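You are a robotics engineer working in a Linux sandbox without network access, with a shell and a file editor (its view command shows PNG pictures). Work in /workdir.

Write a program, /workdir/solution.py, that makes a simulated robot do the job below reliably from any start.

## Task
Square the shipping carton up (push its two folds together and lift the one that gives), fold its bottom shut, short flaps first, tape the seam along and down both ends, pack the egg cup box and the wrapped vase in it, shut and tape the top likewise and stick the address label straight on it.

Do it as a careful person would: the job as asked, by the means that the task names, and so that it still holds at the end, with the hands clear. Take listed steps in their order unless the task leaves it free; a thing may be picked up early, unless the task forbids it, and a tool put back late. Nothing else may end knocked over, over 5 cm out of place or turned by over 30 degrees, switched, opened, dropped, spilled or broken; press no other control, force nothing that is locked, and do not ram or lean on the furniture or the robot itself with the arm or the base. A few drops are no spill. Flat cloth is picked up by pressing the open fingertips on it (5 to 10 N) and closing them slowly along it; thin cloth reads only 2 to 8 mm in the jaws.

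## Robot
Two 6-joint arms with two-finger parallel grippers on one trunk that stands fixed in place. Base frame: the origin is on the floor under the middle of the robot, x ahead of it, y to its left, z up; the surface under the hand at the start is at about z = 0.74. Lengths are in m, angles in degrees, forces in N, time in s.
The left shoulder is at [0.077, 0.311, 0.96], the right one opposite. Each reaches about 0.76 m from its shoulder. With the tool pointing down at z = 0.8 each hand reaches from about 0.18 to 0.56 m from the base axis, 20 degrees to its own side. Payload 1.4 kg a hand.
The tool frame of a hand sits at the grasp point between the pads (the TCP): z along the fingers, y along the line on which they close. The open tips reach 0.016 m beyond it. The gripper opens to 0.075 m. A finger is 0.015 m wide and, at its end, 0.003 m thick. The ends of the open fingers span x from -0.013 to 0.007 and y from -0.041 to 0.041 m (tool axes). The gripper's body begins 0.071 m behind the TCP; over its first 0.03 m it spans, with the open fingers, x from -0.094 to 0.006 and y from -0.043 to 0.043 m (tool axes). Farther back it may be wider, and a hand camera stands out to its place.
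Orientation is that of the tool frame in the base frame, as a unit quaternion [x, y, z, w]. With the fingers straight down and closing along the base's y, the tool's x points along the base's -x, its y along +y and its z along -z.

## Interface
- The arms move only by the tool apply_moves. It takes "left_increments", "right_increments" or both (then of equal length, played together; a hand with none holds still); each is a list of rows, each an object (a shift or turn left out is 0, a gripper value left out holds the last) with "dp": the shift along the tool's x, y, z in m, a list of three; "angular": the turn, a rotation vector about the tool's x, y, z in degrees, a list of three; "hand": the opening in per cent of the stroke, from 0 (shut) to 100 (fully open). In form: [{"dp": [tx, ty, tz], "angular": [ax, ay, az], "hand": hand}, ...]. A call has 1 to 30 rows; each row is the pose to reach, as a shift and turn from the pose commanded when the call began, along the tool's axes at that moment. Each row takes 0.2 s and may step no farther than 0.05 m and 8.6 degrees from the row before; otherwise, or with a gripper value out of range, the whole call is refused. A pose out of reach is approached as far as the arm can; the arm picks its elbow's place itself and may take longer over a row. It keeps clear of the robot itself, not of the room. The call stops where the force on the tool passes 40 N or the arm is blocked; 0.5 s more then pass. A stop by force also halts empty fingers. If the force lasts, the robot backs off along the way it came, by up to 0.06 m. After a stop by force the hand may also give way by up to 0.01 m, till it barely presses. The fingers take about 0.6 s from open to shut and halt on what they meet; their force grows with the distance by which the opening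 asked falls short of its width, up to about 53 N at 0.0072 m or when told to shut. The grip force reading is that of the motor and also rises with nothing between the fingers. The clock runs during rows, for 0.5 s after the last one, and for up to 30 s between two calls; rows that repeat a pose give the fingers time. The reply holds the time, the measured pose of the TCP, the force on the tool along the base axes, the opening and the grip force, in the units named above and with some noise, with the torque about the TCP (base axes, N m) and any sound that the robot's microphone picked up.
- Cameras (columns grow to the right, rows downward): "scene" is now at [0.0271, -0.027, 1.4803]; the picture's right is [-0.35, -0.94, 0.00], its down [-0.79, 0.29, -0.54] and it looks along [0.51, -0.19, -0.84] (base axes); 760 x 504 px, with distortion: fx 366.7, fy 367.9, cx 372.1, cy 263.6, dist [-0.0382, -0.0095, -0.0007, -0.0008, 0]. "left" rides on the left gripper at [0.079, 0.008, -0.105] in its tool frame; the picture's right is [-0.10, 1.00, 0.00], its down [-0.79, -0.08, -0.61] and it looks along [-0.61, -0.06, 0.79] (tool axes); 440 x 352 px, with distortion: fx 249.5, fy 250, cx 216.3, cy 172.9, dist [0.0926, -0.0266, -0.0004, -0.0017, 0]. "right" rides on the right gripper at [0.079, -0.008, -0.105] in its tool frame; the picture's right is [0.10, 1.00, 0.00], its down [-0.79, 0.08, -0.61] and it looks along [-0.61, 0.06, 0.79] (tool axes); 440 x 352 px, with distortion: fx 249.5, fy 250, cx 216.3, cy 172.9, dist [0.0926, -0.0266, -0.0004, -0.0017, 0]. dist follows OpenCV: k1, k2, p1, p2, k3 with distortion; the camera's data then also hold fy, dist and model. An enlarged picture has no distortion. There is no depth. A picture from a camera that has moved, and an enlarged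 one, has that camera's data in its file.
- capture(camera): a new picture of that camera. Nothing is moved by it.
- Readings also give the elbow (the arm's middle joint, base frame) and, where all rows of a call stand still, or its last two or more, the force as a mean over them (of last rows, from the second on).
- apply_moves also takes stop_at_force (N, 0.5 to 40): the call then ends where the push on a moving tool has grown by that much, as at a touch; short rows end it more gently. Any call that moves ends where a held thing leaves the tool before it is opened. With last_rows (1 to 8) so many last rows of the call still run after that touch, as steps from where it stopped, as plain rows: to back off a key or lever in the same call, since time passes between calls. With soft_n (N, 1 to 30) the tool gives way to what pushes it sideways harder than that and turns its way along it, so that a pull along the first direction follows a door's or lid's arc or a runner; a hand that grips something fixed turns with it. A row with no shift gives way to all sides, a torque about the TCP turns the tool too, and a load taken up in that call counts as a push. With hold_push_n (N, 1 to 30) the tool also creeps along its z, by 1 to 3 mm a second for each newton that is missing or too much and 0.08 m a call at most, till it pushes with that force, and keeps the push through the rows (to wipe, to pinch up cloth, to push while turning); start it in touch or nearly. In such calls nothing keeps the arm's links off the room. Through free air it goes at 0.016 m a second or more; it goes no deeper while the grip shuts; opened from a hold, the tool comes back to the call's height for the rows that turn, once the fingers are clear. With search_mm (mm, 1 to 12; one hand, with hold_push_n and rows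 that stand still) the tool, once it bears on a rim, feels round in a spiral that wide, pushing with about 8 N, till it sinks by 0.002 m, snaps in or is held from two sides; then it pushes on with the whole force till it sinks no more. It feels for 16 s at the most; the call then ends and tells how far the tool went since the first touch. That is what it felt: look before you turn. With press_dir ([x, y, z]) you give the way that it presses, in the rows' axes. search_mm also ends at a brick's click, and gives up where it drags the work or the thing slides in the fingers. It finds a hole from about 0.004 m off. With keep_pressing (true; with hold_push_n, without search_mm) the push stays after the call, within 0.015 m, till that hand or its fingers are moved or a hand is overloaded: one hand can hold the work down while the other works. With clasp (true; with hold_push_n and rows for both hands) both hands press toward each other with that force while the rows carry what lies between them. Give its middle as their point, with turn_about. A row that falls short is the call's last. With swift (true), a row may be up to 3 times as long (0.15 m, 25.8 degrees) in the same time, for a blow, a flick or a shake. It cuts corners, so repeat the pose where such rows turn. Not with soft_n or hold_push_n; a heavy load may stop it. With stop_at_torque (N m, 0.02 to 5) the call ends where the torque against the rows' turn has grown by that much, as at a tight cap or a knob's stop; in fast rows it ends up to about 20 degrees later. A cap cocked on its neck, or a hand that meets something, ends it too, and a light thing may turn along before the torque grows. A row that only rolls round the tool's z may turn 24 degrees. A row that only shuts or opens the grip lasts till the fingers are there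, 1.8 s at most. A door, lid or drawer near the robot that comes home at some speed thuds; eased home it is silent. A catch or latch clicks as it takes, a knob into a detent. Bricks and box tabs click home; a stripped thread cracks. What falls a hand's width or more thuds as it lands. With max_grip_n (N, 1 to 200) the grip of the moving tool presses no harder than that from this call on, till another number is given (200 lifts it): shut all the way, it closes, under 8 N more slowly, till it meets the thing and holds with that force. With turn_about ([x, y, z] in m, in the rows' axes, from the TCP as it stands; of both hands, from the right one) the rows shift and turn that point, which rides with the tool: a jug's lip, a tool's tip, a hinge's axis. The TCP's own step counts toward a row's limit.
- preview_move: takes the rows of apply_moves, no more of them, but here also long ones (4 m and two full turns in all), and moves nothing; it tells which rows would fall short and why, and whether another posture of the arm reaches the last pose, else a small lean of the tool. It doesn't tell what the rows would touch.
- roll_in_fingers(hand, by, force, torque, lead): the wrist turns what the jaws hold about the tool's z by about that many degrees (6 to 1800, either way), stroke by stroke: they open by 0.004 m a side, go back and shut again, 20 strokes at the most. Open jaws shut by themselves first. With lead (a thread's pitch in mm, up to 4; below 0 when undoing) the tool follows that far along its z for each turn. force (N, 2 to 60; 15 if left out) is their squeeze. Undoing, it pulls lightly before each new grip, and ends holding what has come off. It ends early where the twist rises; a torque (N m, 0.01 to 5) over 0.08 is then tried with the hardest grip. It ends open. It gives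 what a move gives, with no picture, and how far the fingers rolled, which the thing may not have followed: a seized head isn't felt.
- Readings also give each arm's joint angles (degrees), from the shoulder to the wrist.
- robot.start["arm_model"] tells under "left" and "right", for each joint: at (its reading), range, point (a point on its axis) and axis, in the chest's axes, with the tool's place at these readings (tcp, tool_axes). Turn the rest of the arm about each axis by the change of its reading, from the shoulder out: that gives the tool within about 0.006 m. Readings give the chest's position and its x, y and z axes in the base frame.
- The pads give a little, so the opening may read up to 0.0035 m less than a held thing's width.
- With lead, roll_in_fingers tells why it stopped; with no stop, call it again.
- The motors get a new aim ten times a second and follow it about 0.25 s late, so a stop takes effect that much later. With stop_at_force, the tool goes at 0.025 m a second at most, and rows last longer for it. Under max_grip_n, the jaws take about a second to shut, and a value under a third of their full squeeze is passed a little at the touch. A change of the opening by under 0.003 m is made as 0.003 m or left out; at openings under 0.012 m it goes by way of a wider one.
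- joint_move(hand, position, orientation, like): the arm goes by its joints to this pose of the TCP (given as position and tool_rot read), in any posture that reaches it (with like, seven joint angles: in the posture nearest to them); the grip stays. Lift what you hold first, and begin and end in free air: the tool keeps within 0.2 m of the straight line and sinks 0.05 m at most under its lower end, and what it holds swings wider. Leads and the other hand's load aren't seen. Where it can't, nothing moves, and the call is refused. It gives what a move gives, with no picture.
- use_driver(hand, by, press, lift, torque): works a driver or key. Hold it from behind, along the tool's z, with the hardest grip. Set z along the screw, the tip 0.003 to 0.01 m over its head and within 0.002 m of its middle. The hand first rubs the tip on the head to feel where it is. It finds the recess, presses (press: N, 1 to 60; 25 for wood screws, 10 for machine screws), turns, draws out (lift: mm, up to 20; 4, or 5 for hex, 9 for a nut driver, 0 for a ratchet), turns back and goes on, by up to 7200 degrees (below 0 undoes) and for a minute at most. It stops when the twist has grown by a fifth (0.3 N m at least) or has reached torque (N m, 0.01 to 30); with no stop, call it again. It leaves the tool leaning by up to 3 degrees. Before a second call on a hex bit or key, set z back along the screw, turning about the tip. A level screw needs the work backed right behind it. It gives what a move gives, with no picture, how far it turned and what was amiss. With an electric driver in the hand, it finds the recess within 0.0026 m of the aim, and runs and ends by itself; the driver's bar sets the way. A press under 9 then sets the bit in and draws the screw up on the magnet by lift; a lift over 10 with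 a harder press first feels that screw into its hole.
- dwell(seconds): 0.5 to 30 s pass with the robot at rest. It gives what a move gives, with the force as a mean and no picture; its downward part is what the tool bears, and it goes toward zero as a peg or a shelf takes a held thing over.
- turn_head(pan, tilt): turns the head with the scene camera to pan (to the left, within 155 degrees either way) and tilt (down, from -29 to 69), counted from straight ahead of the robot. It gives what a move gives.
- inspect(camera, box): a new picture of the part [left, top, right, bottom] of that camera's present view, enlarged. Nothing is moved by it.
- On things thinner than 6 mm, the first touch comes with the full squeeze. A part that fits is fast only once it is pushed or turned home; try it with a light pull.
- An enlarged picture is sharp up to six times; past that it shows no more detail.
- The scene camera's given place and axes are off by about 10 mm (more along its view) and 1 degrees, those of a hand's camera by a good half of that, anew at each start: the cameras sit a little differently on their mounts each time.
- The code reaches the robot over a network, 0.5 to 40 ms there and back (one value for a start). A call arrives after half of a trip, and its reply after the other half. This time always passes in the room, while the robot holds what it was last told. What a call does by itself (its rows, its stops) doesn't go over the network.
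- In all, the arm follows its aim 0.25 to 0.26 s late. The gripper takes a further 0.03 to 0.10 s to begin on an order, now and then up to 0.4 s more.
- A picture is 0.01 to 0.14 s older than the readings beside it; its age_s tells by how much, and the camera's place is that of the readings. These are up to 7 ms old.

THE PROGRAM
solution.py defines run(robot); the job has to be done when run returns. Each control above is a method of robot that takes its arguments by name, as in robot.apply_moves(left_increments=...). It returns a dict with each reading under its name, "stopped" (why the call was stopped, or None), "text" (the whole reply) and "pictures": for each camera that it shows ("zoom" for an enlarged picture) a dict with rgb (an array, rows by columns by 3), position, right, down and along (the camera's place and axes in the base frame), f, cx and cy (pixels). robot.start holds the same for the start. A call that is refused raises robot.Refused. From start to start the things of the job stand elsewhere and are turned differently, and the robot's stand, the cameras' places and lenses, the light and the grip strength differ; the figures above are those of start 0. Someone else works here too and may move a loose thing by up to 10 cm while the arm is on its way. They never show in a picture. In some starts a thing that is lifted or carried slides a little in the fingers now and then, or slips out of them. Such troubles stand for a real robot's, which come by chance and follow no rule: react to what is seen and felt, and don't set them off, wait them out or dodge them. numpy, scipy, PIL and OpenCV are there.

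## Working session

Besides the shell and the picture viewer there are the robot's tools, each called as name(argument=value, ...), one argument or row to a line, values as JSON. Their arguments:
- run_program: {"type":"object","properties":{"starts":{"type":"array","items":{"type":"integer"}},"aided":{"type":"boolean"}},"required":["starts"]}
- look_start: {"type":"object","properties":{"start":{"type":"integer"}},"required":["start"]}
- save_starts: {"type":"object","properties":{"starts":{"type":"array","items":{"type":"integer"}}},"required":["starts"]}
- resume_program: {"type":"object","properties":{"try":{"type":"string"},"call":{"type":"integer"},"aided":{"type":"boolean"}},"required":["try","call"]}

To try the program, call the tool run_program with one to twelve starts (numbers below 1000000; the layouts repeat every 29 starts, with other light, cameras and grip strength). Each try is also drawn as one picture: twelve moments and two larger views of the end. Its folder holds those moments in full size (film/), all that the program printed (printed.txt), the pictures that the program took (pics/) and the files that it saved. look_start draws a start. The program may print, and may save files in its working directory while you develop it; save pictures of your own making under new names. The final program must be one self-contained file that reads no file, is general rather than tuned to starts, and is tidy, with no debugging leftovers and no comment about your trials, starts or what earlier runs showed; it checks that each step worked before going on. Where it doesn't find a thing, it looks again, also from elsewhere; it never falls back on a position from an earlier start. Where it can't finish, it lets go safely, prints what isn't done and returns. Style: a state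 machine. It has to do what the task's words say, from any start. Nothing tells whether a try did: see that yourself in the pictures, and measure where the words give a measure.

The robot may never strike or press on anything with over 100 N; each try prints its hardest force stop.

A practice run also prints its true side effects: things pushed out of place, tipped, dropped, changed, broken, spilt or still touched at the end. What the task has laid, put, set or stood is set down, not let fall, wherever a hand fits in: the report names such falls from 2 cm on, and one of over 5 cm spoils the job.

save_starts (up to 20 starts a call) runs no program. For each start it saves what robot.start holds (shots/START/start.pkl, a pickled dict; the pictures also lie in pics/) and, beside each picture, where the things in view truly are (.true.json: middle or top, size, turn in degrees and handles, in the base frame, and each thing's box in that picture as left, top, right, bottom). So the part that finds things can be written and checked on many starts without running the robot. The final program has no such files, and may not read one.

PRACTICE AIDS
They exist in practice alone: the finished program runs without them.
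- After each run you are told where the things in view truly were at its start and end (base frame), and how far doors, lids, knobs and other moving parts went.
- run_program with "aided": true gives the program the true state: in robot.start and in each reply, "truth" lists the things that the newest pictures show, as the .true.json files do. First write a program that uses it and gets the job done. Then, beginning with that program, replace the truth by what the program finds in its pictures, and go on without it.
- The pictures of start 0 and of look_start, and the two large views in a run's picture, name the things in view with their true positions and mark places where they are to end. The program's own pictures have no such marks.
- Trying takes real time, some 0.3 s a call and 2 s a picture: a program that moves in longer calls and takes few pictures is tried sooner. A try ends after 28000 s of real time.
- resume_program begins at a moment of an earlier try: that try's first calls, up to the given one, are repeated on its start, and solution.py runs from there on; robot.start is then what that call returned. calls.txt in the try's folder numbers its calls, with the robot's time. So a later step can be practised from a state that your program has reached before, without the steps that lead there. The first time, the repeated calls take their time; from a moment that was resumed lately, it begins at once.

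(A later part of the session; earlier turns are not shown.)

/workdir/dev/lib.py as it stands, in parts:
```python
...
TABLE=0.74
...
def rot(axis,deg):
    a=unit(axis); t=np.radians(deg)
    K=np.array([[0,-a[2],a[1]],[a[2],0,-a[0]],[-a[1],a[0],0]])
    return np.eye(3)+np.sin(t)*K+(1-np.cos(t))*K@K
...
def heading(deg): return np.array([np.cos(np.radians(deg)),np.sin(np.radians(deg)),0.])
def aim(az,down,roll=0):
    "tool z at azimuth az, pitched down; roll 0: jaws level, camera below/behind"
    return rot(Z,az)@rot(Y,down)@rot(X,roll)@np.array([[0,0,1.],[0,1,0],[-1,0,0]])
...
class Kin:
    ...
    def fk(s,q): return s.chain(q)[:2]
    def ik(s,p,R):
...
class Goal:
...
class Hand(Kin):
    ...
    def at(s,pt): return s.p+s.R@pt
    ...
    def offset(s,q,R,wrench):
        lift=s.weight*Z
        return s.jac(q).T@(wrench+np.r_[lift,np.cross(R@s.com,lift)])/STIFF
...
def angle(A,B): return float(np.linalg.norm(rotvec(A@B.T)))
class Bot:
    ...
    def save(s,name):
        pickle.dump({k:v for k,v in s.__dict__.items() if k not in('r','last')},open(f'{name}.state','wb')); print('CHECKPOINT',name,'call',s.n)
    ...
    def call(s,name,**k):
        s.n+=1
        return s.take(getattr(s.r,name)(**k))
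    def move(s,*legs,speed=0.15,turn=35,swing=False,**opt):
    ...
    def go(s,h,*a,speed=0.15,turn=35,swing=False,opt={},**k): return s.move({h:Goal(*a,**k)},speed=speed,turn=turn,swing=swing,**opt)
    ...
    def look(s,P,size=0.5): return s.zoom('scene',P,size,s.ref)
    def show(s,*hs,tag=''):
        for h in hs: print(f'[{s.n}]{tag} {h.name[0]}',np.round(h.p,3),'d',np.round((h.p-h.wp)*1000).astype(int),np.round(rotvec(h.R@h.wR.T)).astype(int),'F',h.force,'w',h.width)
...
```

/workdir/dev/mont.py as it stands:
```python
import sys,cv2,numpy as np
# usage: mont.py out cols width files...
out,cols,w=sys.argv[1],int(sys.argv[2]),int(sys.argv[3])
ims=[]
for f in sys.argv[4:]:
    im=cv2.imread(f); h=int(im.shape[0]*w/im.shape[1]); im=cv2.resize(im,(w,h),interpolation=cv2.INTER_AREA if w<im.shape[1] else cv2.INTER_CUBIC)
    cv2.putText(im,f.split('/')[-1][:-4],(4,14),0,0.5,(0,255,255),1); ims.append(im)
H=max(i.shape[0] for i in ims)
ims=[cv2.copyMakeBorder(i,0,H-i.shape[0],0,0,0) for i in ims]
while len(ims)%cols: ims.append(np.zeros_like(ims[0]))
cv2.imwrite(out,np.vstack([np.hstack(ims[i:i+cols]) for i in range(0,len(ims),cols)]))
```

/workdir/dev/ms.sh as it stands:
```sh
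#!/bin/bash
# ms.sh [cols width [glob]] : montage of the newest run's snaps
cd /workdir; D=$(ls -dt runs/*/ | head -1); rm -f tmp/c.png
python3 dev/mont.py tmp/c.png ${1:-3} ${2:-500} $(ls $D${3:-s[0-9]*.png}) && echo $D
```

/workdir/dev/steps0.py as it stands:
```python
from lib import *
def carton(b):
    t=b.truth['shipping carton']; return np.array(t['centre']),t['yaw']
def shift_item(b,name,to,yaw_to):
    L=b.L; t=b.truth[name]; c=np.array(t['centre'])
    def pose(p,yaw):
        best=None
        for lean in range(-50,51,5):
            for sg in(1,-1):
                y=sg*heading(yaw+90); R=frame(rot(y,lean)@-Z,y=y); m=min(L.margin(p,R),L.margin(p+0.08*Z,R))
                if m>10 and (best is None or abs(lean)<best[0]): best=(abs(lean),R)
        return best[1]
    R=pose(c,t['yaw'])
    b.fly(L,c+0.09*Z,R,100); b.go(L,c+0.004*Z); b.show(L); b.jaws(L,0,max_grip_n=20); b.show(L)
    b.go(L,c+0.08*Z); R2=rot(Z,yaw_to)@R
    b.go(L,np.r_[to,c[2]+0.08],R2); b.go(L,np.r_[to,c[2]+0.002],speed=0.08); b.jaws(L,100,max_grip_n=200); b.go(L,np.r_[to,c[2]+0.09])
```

View /workdir/tmp/c.png

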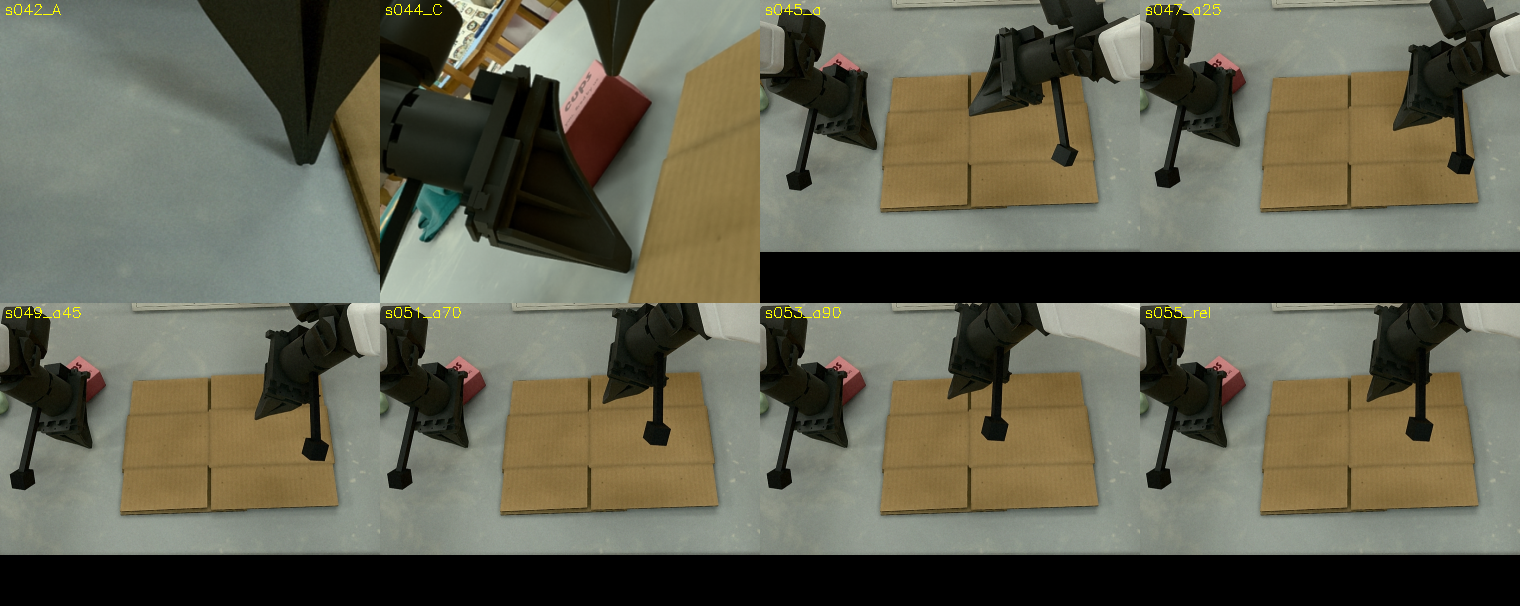

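```bash
cd /workdir; cat > dev/exp.py <<'E'
from lib import *
from steps0 import *
def run(robot):
    b=Bot(robot,'/workdir/runs/011_start0/dragged.state'); L,R=b.L,b.R
    c,yaw=carton(b); ex=heading(yaw); c[2]=TABLE; c1=c+0.07*ex+0.05*Z; ey=heading(yaw+90)
    A=c-0.103*ex; B=c+0.1*ex; C=c+0.243*ex
    th=lambda:b.truth['shipping carton left wall']['now']
    ML=rot(ey,-6)@aim(yaw+90,80,0); MR=aim(75,64,80)
    b.move({L:Goal(A-0.015*ex+0.06*Z,ML,at=TIP),R:Goal(C+0.025*ex+0.04*Z,MR,at=TIP)},swing=True)
    b.move({L:Goal(A-0.012*ex+0.002*Z,at=TIP),R:Goal(C+0.025*ex+0.002*Z,at=TIP)},{L:Goal(at=TIP,push=-4*Z),R:Goal(at=TIP,push=-3*Z)},speed=0.04)
    b.move({L:Goal(A,at=TIP,push=-4*Z+4*ex),R:Goal(C-0.005*ex,at=TIP,push=-3*Z-4*ex)},speed=0.04); b.show(L,R)
    A=L.at(TIP); C=R.at(TIP); B=C-0.143*ex
    f=10
    b.move({L:Goal(A,at=TIP,push=-12*Z+0.7*f*ex),R:Goal(C,at=TIP,push=-f*ex-3*Z)},speed=0.04); b.show(L,R)
    b.go(R,C+0.02*Z,at=TIP,push=-f*ex); b.show(L,R)
    for f in(14,18,22,25,28,31,34):
        b.move({L:Goal(at=TIP,push=-12*Z+0.7*f*ex),R:Goal(at=TIP,push=-f*ex+0.05*f*Z)},speed=0.04); a0=th()
        b.call('dwell',seconds=1.5); print(f,a0,th(),L.force,R.force,R.at(TIP)-C)
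        if th()>8: break
        assert np.linalg.norm(R.force)>4
    b.hzoom('A','left',A-0.03*ey,0.1); b.hzoom('C','right',R.at(TIP)-0.03*ey,0.1)
    b.snap('a',c1,0.6)
    for a,r,f in((25,0.14,12),(45,0.14,7),(70,0.14,5),(90,0.14,4)):
        if a<th(): continue
        d=np.cos(np.radians(a))*ex+np.sin(np.radians(a))*Z
        b.move({L:Goal(at=TIP,push=-12*Z+0.5*f*ex),R:Goal(B+r*d,at=TIP,push=-f*ex)},speed=0.05)
        b.snap('a%d'%a,c1,0.6); print(a,th(),R.force,R.at(TIP)-C,carton(b))
    b.save('sq')
    b.go(R,B+0.05*ex+0.15*Z,at=TIP,speed=0.04); b.snap('rel',c1,0.6); print(th())
    b.call('dwell',seconds=10); print(th())
E
python3 dev/dry.py
```

```text
Traceback (most recent call last):
  File "/workdir/dev/dry.py", line 28, in <module>
    exp.run(Fake()); print('dry ok')
    ~~~~~~~^^^^^^^^
  File "/workdir/dev/exp.py", line 20, in run
    assert np.linalg.norm(R.force)>4
           ^^^^^^^^^^^^^^^^^^^^^^^^^
AssertionError
```

resume_program(
  try="011_start0",
  call=23,
  aided=true,
)

```text
start 0: the program ran to its end; ended at 89 s after 35 calls; force stops 0; side effects: pot carton right is still touched; pot carton left is still touched; picture: runs/016_start0/film.png
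truly, at the start (base frame, m): shipping carton middle [0.418, -0.008, 0.742], turned -100.0 degrees; egg cup box middle [0.435, 0.176, 0.763], turned -57.0 degrees; shipping carton inside top [0.372, 0.001, 0.813], turned -100.0 degrees; wrapped vase middle [0.605, 0.137, 0.762], turned 7.0 degrees; address label middle [0.317, -0.351, 0.815], turned -76.0 degrees; shipping carton back bottom flap middle [0.305, -0.129, 0.751], turned to 0.0 degrees (shut 90.0, open 0.0); shipping carton back wall middle [0.393, -0.146, 0.751], turned to 178.0 degrees (shut 90.0, open 0.0); shipping carton front bottom flap middle [0.331, 0.008, 0.742], turned to 0.0 degrees (shut 90.0, open 0.0); shipping carton left bottom flap middle [0.34, 0.037, 0.748], turned to 0.0 degrees (shut 90.0, open 0.0); shipping carton back top flap middle [0.48, -0.162, 0.751], turned to 0.0 degrees (shut 90.0, open 0.0); label feeder middle [0.342, -0.344, 0.777], turned -76.0 degrees; shipping carton left wall middle [0.424, 0.022, 0.748], turned to 2.0 degrees (shut 90.0, open 0.0); shipping carton front top flap middle [0.506, -0.024, 0.742], turned to 0.0 degrees (shut 90.0, open 0.0); shipping carton left top flap middle [0.507, 0.006, 0.748], turned to 0.0 degrees (shut 90.0, open 0.0); red tape gun middle [0.593, -0.413, 0.769], turned 114.0 degrees
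truly, at the end (base frame, m): shipping carton middle [0.427, 0.171, 0.781], turned -91.0 degrees; egg cup box middle [0.496, 0.338, 0.763], turned -26.0 degrees; shipping carton inside top [0.381, 0.199, 0.847], turned -91.0 degrees; wrapped vase middle [0.514, 0.459, 0.762], turned 31.0 degrees; address label middle [0.317, -0.351, 0.815], turned -76.0 degrees; shipping carton left wall middle [0.428, 0.201, 0.775], turned to 2.0 degrees (shut 90.0, open 0.0); shipping carton right wall middle [0.424, 0.015, 0.85], turned to 2.0 degrees (shut 90.0, open 0.0); shipping carton left bottom flap middle [0.343, 0.202, 0.775], turned to 0.0 degrees (shut 90.0, open 0.0); shipping carton back wall middle [0.425, 0.045, 0.844], turned to 178.0 degrees (shut 90.0, open 0.0); shipping carton right top flap middle [0.509, 0.014, 0.849], turned to -0.0 degrees (shut 90.0, open 0.0); shipping carton right bottom flap middle [0.34, 0.017, 0.85], turned to 0.0 degrees (shut 90.0, open 0.0); shipping carton front bottom flap middle [0.338, 0.172, 0.781], turned to 0.1 degrees (shut 90.0, open 0.0); shipping carton left top flap middle [0.512, 0.199, 0.775], turned to 0.1 degrees (shut 90.0, open 0.0); shipping carton back top flap middle [0.514, 0.044, 0.843], turned to 0.0 degrees (shut 90.0, open 0.0); shipping carton back bottom flap middle [0.336, 0.047, 0.844], turned to 0.0 degrees (shut 90.0, open 0.0); shipping carton front top flap middle [0.516, 0.169, 0.781], turned to 0.1 degrees (shut 90.0, open 0.0)
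truly, parts that move: shipping carton back bottom flap turns from 90 (shut) to 0 (open) degrees: 0 at the start, 0 to 0 on the way, 0 at the end; shipping carton back wall turns from 90 (shut) to 0 (open) degrees: 178 at the start, 178 to 178 on the way, 178 at the end; shipping carton front bottom flap turns from 90 (shut) to 0 (open) degrees: 0 at the start, 0 to 0.1 on the way, 0.1 at the end; shipping carton left bottom flap turns from 90 (shut) to 0 (open) degrees: 0 at the start, 0 to 0 on the way, 0 at the end; shipping carton back top flap turns from 90 (shut) to 0 (open) degrees: 0 at the start, 0 to 0 on the way, 0 at the end; shipping carton left wall turns from 90 (shut) to 0 (open) degrees: 2 at the start, 2 to 2 on the way, 2 at the end; shipping carton front top flap turns from 90 (shut) to 0 (open) degrees: 0 at the start, 0 to 0.1 on the way, 0.1 at the end; shipping carton left top flap turns from 90 (shut) to 0 (open) degrees: 0 at the start, -0.1 to 0.1 on the way, 0.1 at the end
[26] l [0.409 0.264 0.755] d [-6 11 -1] [2 1 0] F [-1.6  7.6 11.5] w 0.0
[26] r [ 0.406 -0.088  0.755] d [2 9 1] [ 1 -1  0] F [-2.4 -1.3  1.3] w 0.0
[27] l [0.408 0.265 0.755] d [0 0 0] [1 0 0] F [ 1.2  6.2 13.1] w 0.0
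[27] r [ 0.408 -0.084  0.756] d [3 3 1] [ 1 -1  0] F [-2.5 -9.6  0.2] w 0.0
[28] l [0.408 0.265 0.755] d [0 0 0] [0 0 0] F [ 1.4  6.4 12.6] w 0.0
[28] r [ 0.409 -0.084  0.771] d [ 3  4 -4] [1 0 0] F [-1.2 -9.1 -1.3] w 0.0
14 2.0 2.0 [ 2.4  8.4 12.3] [  0.5 -14.4  -0.3] [0.0031 0.0051 0.0201]
18 2.0 2.0 [ 1.4 10.8 11.5] [  0.2 -16.5  -0.7] [0.0034 0.0065 0.0219]
22 2.0 2.0 [ 1.4 13.  11.6] [  0.5 -21.   -0.4] [0.0033 0.0075 0.0227]
25 2.0 2.0 [ 0.6 15.8 11.6] [  0.  -24.5  -0.1] [0.0035 0.0084 0.0235]
28 2.0 2.0 [ 0.8 17.5 12. ] [  0.5 -27.1   0.2] [0.0037 0.0092 0.0248]
31 2.0 2.0 [ 1.  20.8 11.4] [  0.4 -30.7   0.3] [0.0038 0.0102 0.0255]
34 2.0 2.0 [ 0.1 21.7 13.2] [  1.6 -32.5  -0.1] [0.0046 0.011  0.0272]
25 2.0 [ -0.3 -15.4   0.5] [0.0115 0.0095 0.0584] (array([0.425, 0.165, 0.759]), -92.0)
45 2.0 [  0.4 -14.3   1.6] [0.0129 0.0163 0.0938] (array([0.426, 0.166, 0.769]), -92.0)
70 2.0 [ -1.3 -19.9   7.4] [0.0269 0.0332 0.138 ] (array([0.43 , 0.171, 0.783]), -89.0)
90 2.0 [  3.6 -23.2  12.5] [0.0717 0.0568 0.1675] (array([0.445, 0.179, 0.793]), -79.0)
CHECKPOINT sq call 55
2.0
2.0
```

```bash
cd /workdir; bash dev/ms.sh 4 380
```

```text
runs/016_start0/
```

View /workdir/tmp/c.png

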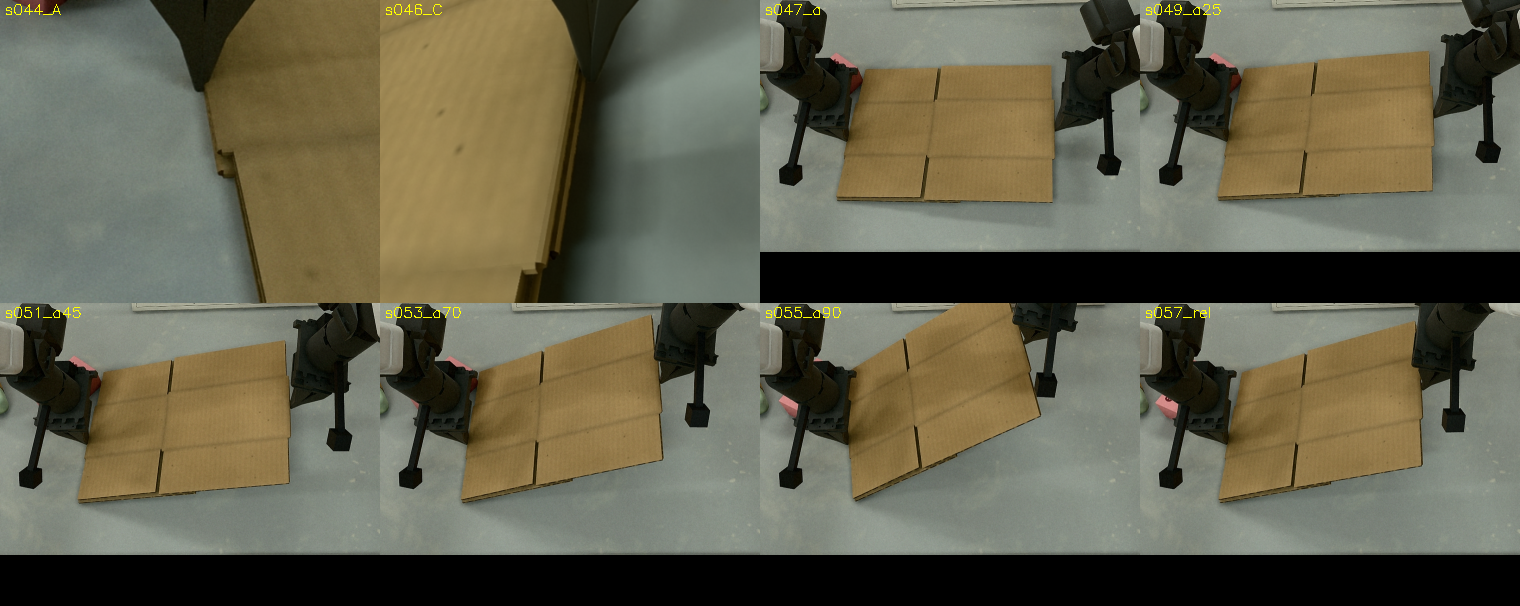

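```bash
cd /workdir; cat > dev/exp.py <<'E'
from lib import *
from steps0 import *
def trial(b,lL,lR,lift=0.012):
    L,R=b.L,b.R
    c,yaw=carton(b); ex=heading(yaw); c[2]=TABLE; c1=c+0.07*ex+0.05*Z; ey=heading(yaw+90)
    A=c-0.103*ex; C=c+0.243*ex
    th=lambda:b.truth['shipping carton left wall']['now']
    ML=rot(ey,-lL)@aim(yaw+90,80,0); MR=rot(ey,lR)@aim(yaw+90,72,0)
    b.move({L:Goal(A-0.015*ex+0.03*Z,ML,at=TIP),R:Goal(C+0.025*ex+0.03*Z,MR,at=TIP)},swing=True)
    b.move({L:Goal(A-0.012*ex+0.002*Z,at=TIP),R:Goal(C+0.02*ex+0.002*Z,at=TIP)},{L:Goal(at=TIP,push=-3*Z),R:Goal(at=TIP,push=-3*Z)},
      {L:Goal(A+0.008*ex,at=TIP,push=-3*Z+4*ex),R:Goal(C+0.002*ex,at=TIP,push=-3*Z-4*ex)},speed=0.04)
    A=L.at(TIP); C=R.at(TIP); f=7
    b.move({L:Goal(A,at=TIP,push=-14*Z+0.7*f*ex),R:Goal(C,at=TIP,push=-f*ex-3*Z)},{R:Goal(C+lift*Z,at=TIP,push=-f*ex)},speed=0.04)
    out=[]
    for f in(10,14,18,22,26,30):
        b.move({L:Goal(at=TIP,push=-14*Z+0.7*f*ex),R:Goal(at=TIP,push=-f*ex+0.03*f*Z)},speed=0.04); b.call('dwell',seconds=0.6)
        b.look(c1,0.6) if not b.last.get('truth') else None
        out.append('%d:%.1f'%(-R.force@ex*-1,th()))
        if th()>3.5 or np.linalg.norm(R.force)<3: break
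    print(lL,lR,' '.join(out),'dzL %.1f'%(1000*(L.at(TIP)-A)[2]),'c',carton(b)[0][2],end=' ')
    b.hzoom('A%d_%d'%(lL,lR),'left',A-0.02*ey,0.07); b.hzoom('C','right',R.at(TIP)-0.02*ey,0.07)
    b.move({L:Goal(at=TIP,push=-10*Z+2*ex),R:Goal(at=TIP,push=-3*ex)},{L:Goal(at=TIP,push=-2*Z),R:Goal(C+0.004*Z,at=TIP)},{L:Goal(A-0.015*ex+0.03*Z,at=TIP),R:Goal(C+0.02*ex+0.03*Z,at=TIP)},speed=0.06)
    print('rest',th())
    if th()>2.1:
        b.move({R:Goal(c+0.12*ex+0.1*Z,at=TIP)},{R:Goal(c+0.12*ex+0.012*Z,at=TIP,push=-5*Z)},{R:Goal(c+0.12*ex+0.05*Z,at=TIP)},speed=0.08)
def run(robot):
    b=Bot(robot,'/workdir/runs/011_start0/dragged.state')
    for lL,lR in((12,8),(18,8),(25,8),(40,8),(40,0),(40,15),(18,15),(18,0)): trial(b,lL,lR)
E
python3 dev/dry.py
```

```text
dry ok
```

resume_program(
  try="011_start0",
  call=23,
  aided=true,
)

```text
start 0: the program ran to its end; ended at 137 s after 96 calls; force stops 0; side effects: none; picture: runs/017_start0/film.png
truly, at the start (base frame, m): shipping carton middle [0.418, -0.008, 0.742], turned -100.0 degrees; egg cup box middle [0.435, 0.176, 0.763], turned -57.0 degrees; shipping carton inside top [0.372, 0.001, 0.813], turned -100.0 degrees; wrapped vase middle [0.605, 0.137, 0.762], turned 7.0 degrees; address label middle [0.317, -0.351, 0.815], turned -76.0 degrees; shipping carton back bottom flap middle [0.305, -0.129, 0.751], turned to 0.0 degrees (shut 90.0, open 0.0); shipping carton back wall middle [0.393, -0.146, 0.751], turned to 178.0 degrees (shut 90.0, open 0.0); shipping carton front bottom flap middle [0.331, 0.008, 0.742], turned to 0.0 degrees (shut 90.0, open 0.0); shipping carton left bottom flap middle [0.34, 0.037, 0.748], turned to 0.0 degrees (shut 90.0, open 0.0); shipping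 carton back top flap middle [0.48, -0.162, 0.751], turned to 0.0 degrees (shut 90.0, open 0.0); label feeder middle [0.342, -0.344, 0.777], turned -76.0 degrees; shipping carton left wall middle [0.424, 0.022, 0.748], turned to 2.0 degrees (shut 90.0, open 0.0); shipping carton front top flap middle [0.506, -0.024, 0.742], turned to 0.0 degrees (shut 90.0, open 0.0); shipping carton left top flap middle [0.507, 0.006, 0.748], turned to 0.0 degrees (shut 90.0, open 0.0); red tape gun middle [0.593, -0.413, 0.769], turned 114.0 degrees
truly, at the end (base frame, m): shipping carton middle [0.454, 0.207, 0.742], turned -107.0 degrees; egg cup box middle [0.558, 0.337, 0.767], turned -37.0 degrees; shipping carton inside top [0.408, 0.221, 0.813], turned -107.0 degrees; wrapped vase middle [0.514, 0.459, 0.762], turned 31.0 degrees; address label middle [0.317, -0.351, 0.815], turned -76.0 degrees; shipping carton left wall middle [0.462, 0.236, 0.748], turned to 2.0 degrees (shut 90.0, open 0.0); shipping carton left bottom flap middle [0.381, 0.261, 0.748], turned to 0.0 degrees (shut 90.0, open 0.0); shipping carton left top flap middle [0.544, 0.212, 0.748], turned to 0.2 degrees (shut 90.0, open 0.0); shipping carton front bottom flap middle [0.368, 0.233, 0.742], turned to 0.2 degrees (shut 90.0, open 0.0); shipping carton right wall middle [0.405, 0.044, 0.744], turned to 2.0 degrees (shut 90.0, open 0.0); shipping carton front top flap middle [0.539, 0.182, 0.742], turned to 0.0 degrees (shut 90.0, open 0.0); shipping carton right bottom flap middle [0.323, 0.069, 0.744], turned to 0.4 degrees (shut 90.0, open 0.0); shipping carton back wall middle [0.413, 0.073, 0.751], turned to 178.0 degrees (shut 90.0, open 0.0); shipping carton back bottom flap middle [0.328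, 0.099, 0.751], turned to 0.0 degrees (shut 90.0, open 0.0); shipping carton right top flap middle [0.486, 0.02, 0.744], turned to -0.1 degrees (shut 90.0, open 0.0); shipping carton back top flap middle [0.498, 0.048, 0.75], turned to 0.1 degrees (shut 90.0, open 0.0)
truly, parts that move: shipping carton back bottom flap turns from 90 (shut) to 0 (open) degrees: 0 at the start, 0 to 0 on the way, 0 at the end; shipping carton back wall turns from 90 (shut) to 0 (open) degrees: 178 at the start, 174.8 to 178 on the way, 178 at the end; shipping carton front bottom flap turns from 90 (shut) to 0 (open) degrees: 0 at the start, 0 to 0.2 on the way, 0.2 at the end; shipping carton left bottom flap turns from 90 (shut) to 0 (open) degrees: 0 at the start, 0 to 0 on the way, 0 at the end; shipping carton back top flap turns from 90 (shut) to 0 (open) degrees: 0 at the start, 0 to 0.1 on the way, 0.1 at the end; shipping carton left wall turns from 90 (shut) to 0 (open) degrees: 2 at the start, 2 to 5.2 on the way, 2 at the end; shipping carton front top flap turns from 90 (shut) to 0 (open) degrees: 0 at the start, -0.1 to 0.1 on the way, 0 at the end; shipping carton left top flap turns from 90 (shut) to 0 (open) degrees: 0 at the start, -0.1 to 0.5 on the way, 0.2 at the end
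12 8 11:2.0 13:2.0 18:5.0 dzL -0.7 c 0.742 rest 2.0
STOP stopped in row 1 (right hand): the arm was blocked (hand on something outside); the commanded pose is now the measured one
18 8 10:2.0 15:2.0 1:5.1 dzL 0.1 c 0.742 rest 2.0
STOP stopped in row 1 (right hand): the arm was blocked; the commanded pose is now the measured one
25 8 9:2.0 12:2.0 1:2.0 dzL -0.0 c 0.744 rest 2.0
STOP stopped in row 1 (right hand): the arm was blocked; the commanded pose is now the measured one
40 8 4:2.0 9:2.1 0:2.0 dzL 2.8 c 0.742 rest 2.0
40 0 0:2.0 dzL -9.8 c 0.742 rest 2.0
40 15 -1:2.0 dzL -10.4 c 0.742 rest 2.0
18 15 0:2.0 dzL -0.6 c 0.742 rest 2.0
18 0 0:2.0 dzL -1.2 c 0.742 rest 2.0
```

```bash
cd /workdir; bash dev/ms.sh 6 250
```

```text
runs/017_start0/
```

View /workdir/tmp/c.png

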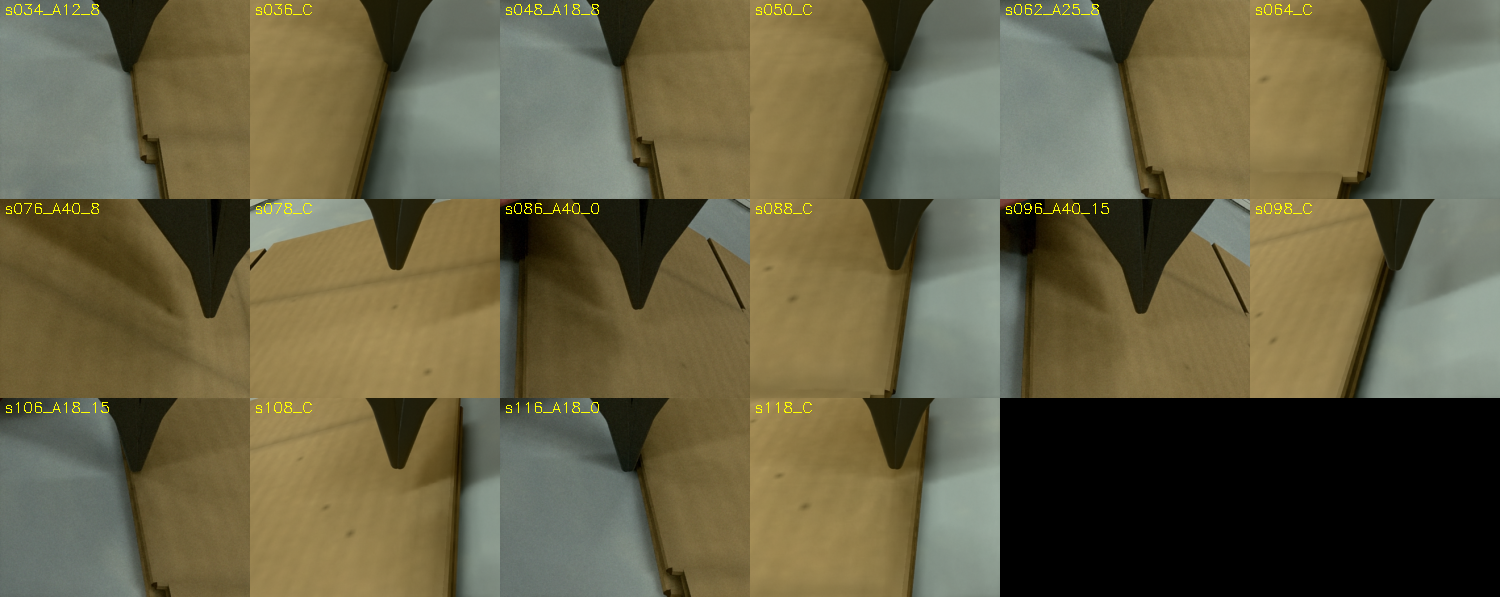

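```bash
cd /workdir; sed -n 20,62p runs/017_start0/calls.txt | cut -c1-260; ls runs/017_start0; tail -n 30 tmp/fric.log | cut -c1-100 | tail -n 2
```

```text
20 38.8 s apply_moves
21 41.1 s apply_moves
22 42.5 s apply_moves
23 42.5 s inspect
24 45.1 s apply_moves
25 47.3 s apply_moves
26 48.8 s apply_moves
27 49.5 s apply_moves
28 50.6 s dwell
29 51.4 s apply_moves
30 52.5 s dwell
31 53.2 s apply_moves
32 54.3 s dwell
33 54.4 s capture
34 54.4 s inspect
35 54.4 s capture
36 54.5 s inspect
37 56.8 s apply_moves
38 57.7 s apply_moves
39 59.9 s apply_moves
40 61.4 s apply_moves
41 62.1 s apply_moves
42 63.2 s dwell
43 64.0 s apply_moves
44 65.1 s dwell
45 66.3 s apply_moves
46 67.4 s dwell
47 67.5 s capture
48 67.5 s inspect
49 67.5 s capture
50 67.5 s inspect
51 69.7 s apply_moves
52 70.7 s apply_moves
53 72.8 s apply_moves
54 74.4 s apply_moves
55 75.1 s apply_moves
56 76.2 s dwell
57 77.0 s apply_moves
58 78.1 s dwell
59 79.3 s apply_moves
60 80.4 s dwell
61 80.4 s capture
62 80.5 s inspect
calls.txt
film
film.png
pics
printed.txt
s034_A12_8.png
s036_C.png
s048_A18_8.png
s050_C.png
s062_A25_8.png
s064_C.png
s076_A40_8.png
s078_C.png
s086_A40_0.png
s088_C.png
s096_A40_15.png
s098_C.png
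s106_A18_15.png
s108_C.png
s116_A18_0.png
s118_C.png
solution.py
["s/017_start0", "left", [9.234914960685384, 50.100368841327594, 76.40476899632385, 51.2841766089555
["s/017_start0", "right", [38.03796366196936, 29.775064941813255, 113.70448130267029, 27.65069874789
```

```bash
cd /workdir; cat > dev/exp.py <<'E'
from lib import *
from steps0 import *
def trial(b,lL,lR,lift=0.016):
    L,R=b.L,b.R
    b.look([0.42,0.1,0.75],0.7)
    c,yaw=carton(b); ex=heading(yaw); c[2]=TABLE; c1=c+0.07*ex+0.05*Z; ey=heading(yaw+90)
    A=c-0.103*ex; C=c+0.243*ex
    th=lambda:b.truth['shipping carton left wall']['now']
    ML=rot(ey,-lL)@aim(yaw+90,80,0); MR=rot(ey,lR)@aim(yaw+90,72,0)
    b.move({L:Goal(A-0.015*ex+0.03*Z,ML,at=TIP),R:Goal(C+0.025*ex+0.03*Z,MR,at=TIP)},swing=True)
    b.move({L:Goal(A-0.012*ex+0.002*Z,at=TIP),R:Goal(C+0.02*ex+0.002*Z,at=TIP)},{L:Goal(at=TIP,push=-3*Z),R:Goal(at=TIP,push=-3*Z)},
      {L:Goal(A+0.014*ex,at=TIP,push=-3*Z+5*ex),R:Goal(C+0.004*ex,at=TIP,push=-3*Z-3*ex)},speed=0.04)
    A=L.at(TIP); C=R.at(TIP); f=7
    b.move({L:Goal(A,at=TIP,push=-14*Z+0.7*f*ex),R:Goal(C,at=TIP,push=-f*ex-3*Z)},{R:Goal(C+lift*Z,at=TIP,push=-f*ex)},speed=0.04)
    out=[]
    for f in range(9,31,2):
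        ok=b.move({L:Goal(at=TIP,push=-14*Z+0.7*f*ex),R:Goal(at=TIP,push=-f*ex+0.03*f*Z)},speed=0.04)
        if th()>2 or not ok: out.append('%d:%.1f'%(R.force@ex,th()))
        if th()>4.5 or np.linalg.norm(R.force)<3: break
    print(lL,lR,'f',f,' '.join(out),'dzL %.1f'%(1000*(L.at(TIP)-A)[2]),'c',carton(b)[0][2],'lag',np.round(1000*(R.cp-R.p)),np.round(R.ik(R.cp,R.cR)-R.q),end=' ')
    b.move({L:Goal(at=TIP,push=-10*Z+2*ex),R:Goal(at=TIP,push=-3*ex)},{L:Goal(at=TIP,push=-2*Z),R:Goal(C+0.004*Z,at=TIP)},{L:Goal(A-0.015*ex+0.03*Z,at=TIP),R:Goal(C+0.02*ex+0.03*Z,at=TIP)},speed=0.06)
    print('rest',th())
    if th()>2.1:
        b.move({R:Goal(c+0.12*ex+0.1*Z,at=TIP)},{R:Goal(c+0.12*ex+0.012*Z,at=TIP,push=-5*Z)},{R:Goal(c+0.12*ex+0.05*Z,at=TIP)},speed=0.08)
def run(robot):
    b=Bot(robot,'/workdir/runs/011_start0/dragged.state')
    for lL,lR in((15,0),(15,8),(15,15),(15,22),(15,30),(6,8),(10,8),(20,8),(25,8),(32,8),(32,15)): trial(b,lL,lR)
E
python3 dev/dry.py
```

```text
dry ok
```

resume_program(
  try="011_start0",
  call=23,
  aided=true,
)

```text
start 0: the program ran to its end; ended at 165 s after 107 calls; force stops 0; side effects: none; picture: runs/018_start0/film.png
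truly, at the start (base frame, m): shipping carton middle [0.418, -0.008, 0.742], turned -100.0 degrees; egg cup box middle [0.435, 0.176, 0.763], turned -57.0 degrees; shipping carton inside top [0.372, 0.001, 0.813], turned -100.0 degrees; wrapped vase middle [0.605, 0.137, 0.762], turned 7.0 degrees; address label middle [0.317, -0.351, 0.815], turned -76.0 degrees; shipping carton back bottom flap middle [0.305, -0.129, 0.751], turned to 0.0 degrees (shut 90.0, open 0.0); shipping carton back wall middle [0.393, -0.146, 0.751], turned to 178.0 degrees (shut 90.0, open 0.0); shipping carton front bottom flap middle [0.331, 0.008, 0.742], turned to 0.0 degrees (shut 90.0, open 0.0); shipping carton left bottom flap middle [0.34, 0.037, 0.748], turned to 0.0 degrees (shut 90.0, open 0.0); shipping carton back top flap middle [0.48, -0.162, 0.751], turned to 0.0 degrees (shut 90.0, open 0.0); label feeder middle [0.342, -0.344, 0.777], turned -76.0 degrees; shipping carton left wall middle [0.424, 0.022, 0.748], turned to 2.0 degrees (shut 90.0, open 0.0); shipping carton front top flap middle [0.506, -0.024, 0.742], turned to 0.0 degrees (shut 90.0, open 0.0); shipping carton left top flap middle [0.507, 0.006, 0.748], turned to 0.0 degrees (shut 90.0, open 0.0); red tape gun middle [0.593, -0.413, 0.769], turned 114.0 degrees
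truly, at the end (base frame, m): shipping carton middle [0.427, 0.179, 0.742], turned -100.0 degrees; egg cup box middle [0.507, 0.315, 0.763], turned -30.0 degrees; shipping carton inside top [0.38, 0.187, 0.813], turned -100.0 degrees; wrapped vase middle [0.514, 0.459, 0.762], turned 31.0 degrees; address label middle [0.317, -0.351, 0.815], turned -76.0 degrees; shipping carton left wall middle [0.432, 0.209, 0.748], turned to 2.0 degrees (shut 90.0, open 0.0); shipping carton right wall middle [0.398, 0.011, 0.744], turned to 2.0 degrees (shut 90.0, open 0.0); shipping carton left bottom flap middle [0.348, 0.223, 0.748], turned to 0.0 degrees (shut 90.0, open 0.0); shipping carton right bottom flap middle [0.315, 0.025, 0.744], turned to -0.0 degrees (shut 90.0, open 0.0); shipping carton left top flap middle [0.515, 0.195, 0.748], turned to -0.0 degrees (shut 90.0, open 0.0); shipping carton back wall middle [0.403, 0.041, 0.751], turned to 178.0 degrees (shut 90.0, open 0.0); shipping carton front bottom flap middle [0.339, 0.194, 0.742], turned to 0.1 degrees (shut 90.0, open 0.0); shipping carton back bottom flap middle [0.316, 0.056, 0.75], turned to 0.1 degrees (shut 90.0, open 0.0); shipping carton front top flap middle [0.514, 0.164, 0.742], turned to 0.1 degrees (shut 90.0, open 0.0); shipping carton back top flap middle [0.491, 0.026, 0.75], turned to 0.1 degrees (shut 90.0, open 0.0); label feeder middle [0.342, -0.344, 0.777], turned -76.0 degrees
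truly, parts that move: shipping carton back bottom flap turns from 90 (shut) to 0 (open) degrees: 0 at the start, 0 to 0.1 on the way, 0.1 at the end; shipping carton back wall turns from 90 (shut) to 0 (open) degrees: 178 at the start, 173.6 to 178 on the way, 178 at the end; shipping carton front bottom flap turns from 90 (shut) to 0 (open) degrees: 0 at the start, 0 to 0.1 on the way, 0.1 at the end; shipping carton left bottom flap turns from 90 (shut) to 0 (open) degrees: 0 at the start, 0 to 0 on the way, 0 at the end; shipping carton back top flap turns from 90 (shut) to 0 (open) degrees: 0 at the start, 0 to 0.1 on the way, 0.1 at the end; shipping carton left wall turns from 90 (shut) to 0 (open) degrees: 2 at the start, 2 to 6.4 on the way, 2 at the end; shipping carton front top flap turns from 90 (shut) to 0 (open) degrees: 0 at the start, 0 to 0.1 on the way, 0.1 at the end; shipping carton left top flap turns from 90 (shut) to 0 (open) degrees: 0 at the start, -0.1 to 0 on the way, -0 at the end
STOP stopped in row 1 (right hand): the arm was blocked (hand on something outside); the commanded pose is now the measured one
15 0 f 19 1:2.0 dzL -0.1 c 0.745 lag [0. 0. 0.] [ 0. -0.  0. -0.  0.  0.] rest 2.0
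STOP stopped in row 1 (right hand): the arm was blocked (hand on something outside); the commanded pose is now the measured one
15 8 f 17 0:2.0 dzL -0.1 c 0.744 lag [0. 0. 0.] [ 0. -0. -0.  0.  0.  0.] rest 2.0
STOP stopped in row 1 (right hand): the arm was blocked (hand on something outside); the commanded pose is now the measured one
15 15 f 17 15:2.4 0:5.4 dzL 0.2 c 0.743 lag [0. 0. 0.] [-0. -0.  0. -0.  0. -0.] rest 2.0
STOP stopped in row 1 (right hand): the arm was blocked; the commanded pose is now the measured one
15 22 f 23 1:2.0 dzL -0.1 c 0.745 lag [0. 0. 0.] [ 0. -0.  0.  0. -0.  0.] rest 2.0
15 30 f 15 12:2.3 12:4.3 15:6.4 dzL -0.7 c 0.742 lag [22. 66. 66.] [ 3. -3. -4. -9.  9.  3.] rest 2.0
STOP stopped in row 1 (right hand): the arm was blocked (hand on something outside); the commanded pose is now the measured one
6 8 f 15 0:2.0 dzL -0.3 c 0.745 lag [0. 0. 0.] [ 0. -0.  0.  0. -0. -0.] rest 2.0
STOP stopped in row 1 (right hand): the arm was blocked (hand on something outside); the commanded pose is now the measured one
10 8 f 15 1:2.0 dzL -0.1 c 0.745 lag [0. 0. 0.] [-0. -0. -0.  0.  0. -0.] rest 2.0
STOP stopped in row 1 (right hand): the arm was blocked (hand on something outside); the commanded pose is now the measured one
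20 8 f 15 0:2.0 dzL 0.4 c 0.745 lag [0. 0. 0.] [-0. -0.  0. -0.  0. -0.] rest 2.0
STOP stopped in row 1 (right hand): the arm was blocked (hand on something outside); the commanded pose is now the measured one
25 8 f 15 1:2.0 dzL -0.3 c 0.744 lag [0. 0. 0.] [-0. -0. -0.  0. -0.  0.] rest 2.0
STOP stopped in row 1 (right hand): the arm was blocked (hand on something outside); the commanded pose is now the measured one
32 8 f 15 0:2.0 dzL 0.4 c 0.743 lag [0. 0. 0.] [-0.  0. -0.  0. -0.  0.] rest 2.0
STOP stopped in row 1 (right hand): the arm was blocked (hand on something outside); the commanded pose is now the measured one
32 15 f 15 0:2.0 dzL 0.4 c 0.744 lag [0. 0. 0.] [-0. -0.  0. -0.  0.  0.] rest 2.0
```

```bash
cd /workdir; cat > tmp/blk.py <<'E'
import sys; sys.path.insert(0,'/workdir/dev')
from lib import *
def case(tag,hand,p,R,F):
    h=Hand(hand); p=np.array(p)-R@TIP; q=h.ik(p,R); F=np.array(F,float)
    qc=q+h.offset(q,R,np.r_[F,np.cross(R@TIP,F)]); pc,Rc=h.fk(qc)
    print(tag,'lag',np.round(1000*(pc-p)),round(1000*np.linalg.norm(pc-p)),'rot',round(angle(Rc,R)),'dq',np.round(qc-q),'qc',np.round(qc))
ex=heading(-95); ey=heading(-5)
for lR,f,y in((0,19,-.09),(8,17,-.08),(15,17,-.08),(22,23,-.07),(8,15,-.06)): case('STOP %d %d'%(lR,f),'right',[.4,y,.756],rot(ey,lR)@aim(-5,72,0),-f*ex+0.03*f*Z)
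for lR,f,y in((0,17,-.09),(8,15,-.08),(15,15,-.08),(22,21,-.07),(30,15,-.06)): case('ok %d %d'%(lR,f),'right',[.4,y,.756],rot(ey,lR)@aim(-5,72,0),-f*ex+0.03*f*Z)
case('ok 016','right',[.4,-.085,.76],aim(75,64,80),-34*ex+1.7*Z)
case('ok 014 L','left',[.41,.26,.74],rot(ey,-8)@aim(-2,80,0),28*ex-8*Z)
E
python3 tmp/blk.py
```

```text
STOP 0 19 lag [ 32. 124.  59.] 141 rot 29 dq [  4.  -2.  -4. -17.  16.   5.] qc [ 37.  34. 104.   5.   5.  41.]
STOP 8 17 lag [ 26. 104.  58.] 122 rot 25 dq [  4.  -2.  -3. -15.  14.   4.] qc [ 35.  32. 109.   0.  10.  41.]
STOP 15 17 lag [21. 95. 60.] 114 rot 24 dq [  4.  -2.  -3. -13.  14.   4.] qc [ 32.  30. 115.  -6.  16.  40.]
STOP 22 23 lag [ 14. 112.  88.] 143 rot 30 dq [  5.  -2.  -4. -17.  18.   5.] qc [ 32.  30. 117. -17.  26.  43.]
STOP 8 15 lag [24. 96. 52.] 111 rot 23 dq [  3.  -1.  -3. -14.  12.   4.] qc [ 37.  34. 106.   3.   7.  43.]
ok 0 17 lag [ 30. 111.  50.] 126 rot 26 dq [  4.  -2.  -3. -16.  14.   4.] qc [ 37.  34. 104.   7.   3.  41.]
ok 8 15 lag [24. 93. 49.] 107 rot 22 dq [  3.  -1.  -3. -13.  13.   4.] qc [ 35.  32. 109.   2.   8.  40.]
ok 15 15 lag [20. 84. 51.] 101 rot 21 dq [  3.  -1.  -3. -12.  12.   4.] qc [ 32.  30. 115.  -4.  15.  40.]
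ok 22 21 lag [ 15. 104.  79.] 131 rot 28 dq [  5.  -2.  -4. -15.  17.   5.] qc [ 32.  30. 117. -15.  25.  42.]
ok 30 15 lag [10. 67. 53.] 86 rot 18 dq [  3.  -1.  -2. -10.  11.   3.] qc [ 28.  31. 122. -19.  26.  42.]
ok 016 lag [  4. 134. 110.] 173 rot 38 dq [  8.  -3.  -4. -20.  28.   8.] qc [ 28.  35. 104.  -2.  49.  36.]
ok 014 L lag [ -48. -115.   18.] 126 rot 30 dq [ -7.   2.   1.   2. -28.  -7.] qc [ -9.  37. 115.  24. -36.  -8.]
```

```bash
cd /workdir
cat > dev/exp.py <<'E'
from lib import *
from steps0 import *
def run(robot):
    b=Bot(robot,'/workdir/runs/011_start0/dragged.state'); lL,lR,lift=15,31,0.025
    L,R=b.L,b.R
    c,yaw=carton(b); ex=heading(yaw); c[2]=TABLE; c1=c+0.07*ex+0.05*Z; ey=heading(yaw+90)
    A=c-0.103*ex; C=c+0.243*ex
    th=lambda:b.truth['shipping carton left wall']['now']
    ML=rot(ey,-lL)@aim(yaw+90,80,0); MR=rot(ey,lR)@aim(yaw+90,80,0)
    b.move({L:Goal(A-0.015*ex+0.03*Z,ML,at=TIP),R:Goal(C+0.025*ex+0.03*Z,MR,at=TIP)},swing=True)
    b.move({L:Goal(A-0.012*ex+0.002*Z,at=TIP),R:Goal(C+0.02*ex+0.002*Z,at=TIP)},{L:Goal(at=TIP,push=-3*Z),R:Goal(at=TIP,push=-3*Z)},
      {L:Goal(A+0.014*ex,at=TIP,push=-3*Z+5*ex),R:Goal(C+0.004*ex,at=TIP,push=-3*Z-3*ex)},speed=0.04)
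    A=L.at(TIP); C=R.at(TIP); f=7; B=C-0.143*ex
    b.move({L:Goal(A,at=TIP,push=-14*Z+0.7*f*ex),R:Goal(C,at=TIP,push=-f*ex-3*Z)},{R:Goal(C+lift*Z,at=TIP,push=-f*ex)},speed=0.04)
    for f in range(9,31,2):
        ok=b.move({L:Goal(at=TIP,push=-14*Z+0.7*f*ex),R:Goal(at=TIP,push=-f*ex+0.03*f*Z)},speed=0.04)
        print(f,th(),R.force@ex,end='; ')
        if th()>6 or np.linalg.norm(R.force)<3: break
    assert th()>6 or not hasattr(robot,'apply_moves') or b.n<40
    def arc(a,f,r=0.14):
        d=np.cos(np.radians(a))*ex+np.sin(np.radians(a))*Z
        b.move({L:Goal(at=TIP,push=-10*Z+0.5*f*ex),R:Goal(B+r*d,at=TIP,push=-f*ex)},speed=0.05)
        print(a,th(),R.force,R.at(TIP)-C,carton(b)[0])
    print()
    arc(20,8); arc(35,5); b.snap('a',c1,0.6); b.save('a35')
    arc(50,3);arc(65,2); b.snap('a',c1,0.6); arc(80,2); arc(92,2);  b.snap('a',c1,0.6); b.save('a90')
    b.go(R,B+0.06*ex+0.12*Z,at=TIP,speed=0.03); b.snap('rel',c1,0.6); print(th())
    b.call('dwell',seconds=10); print(th())
E
python3 dev/dry.py | tail -3
```

```text
dry ok
```

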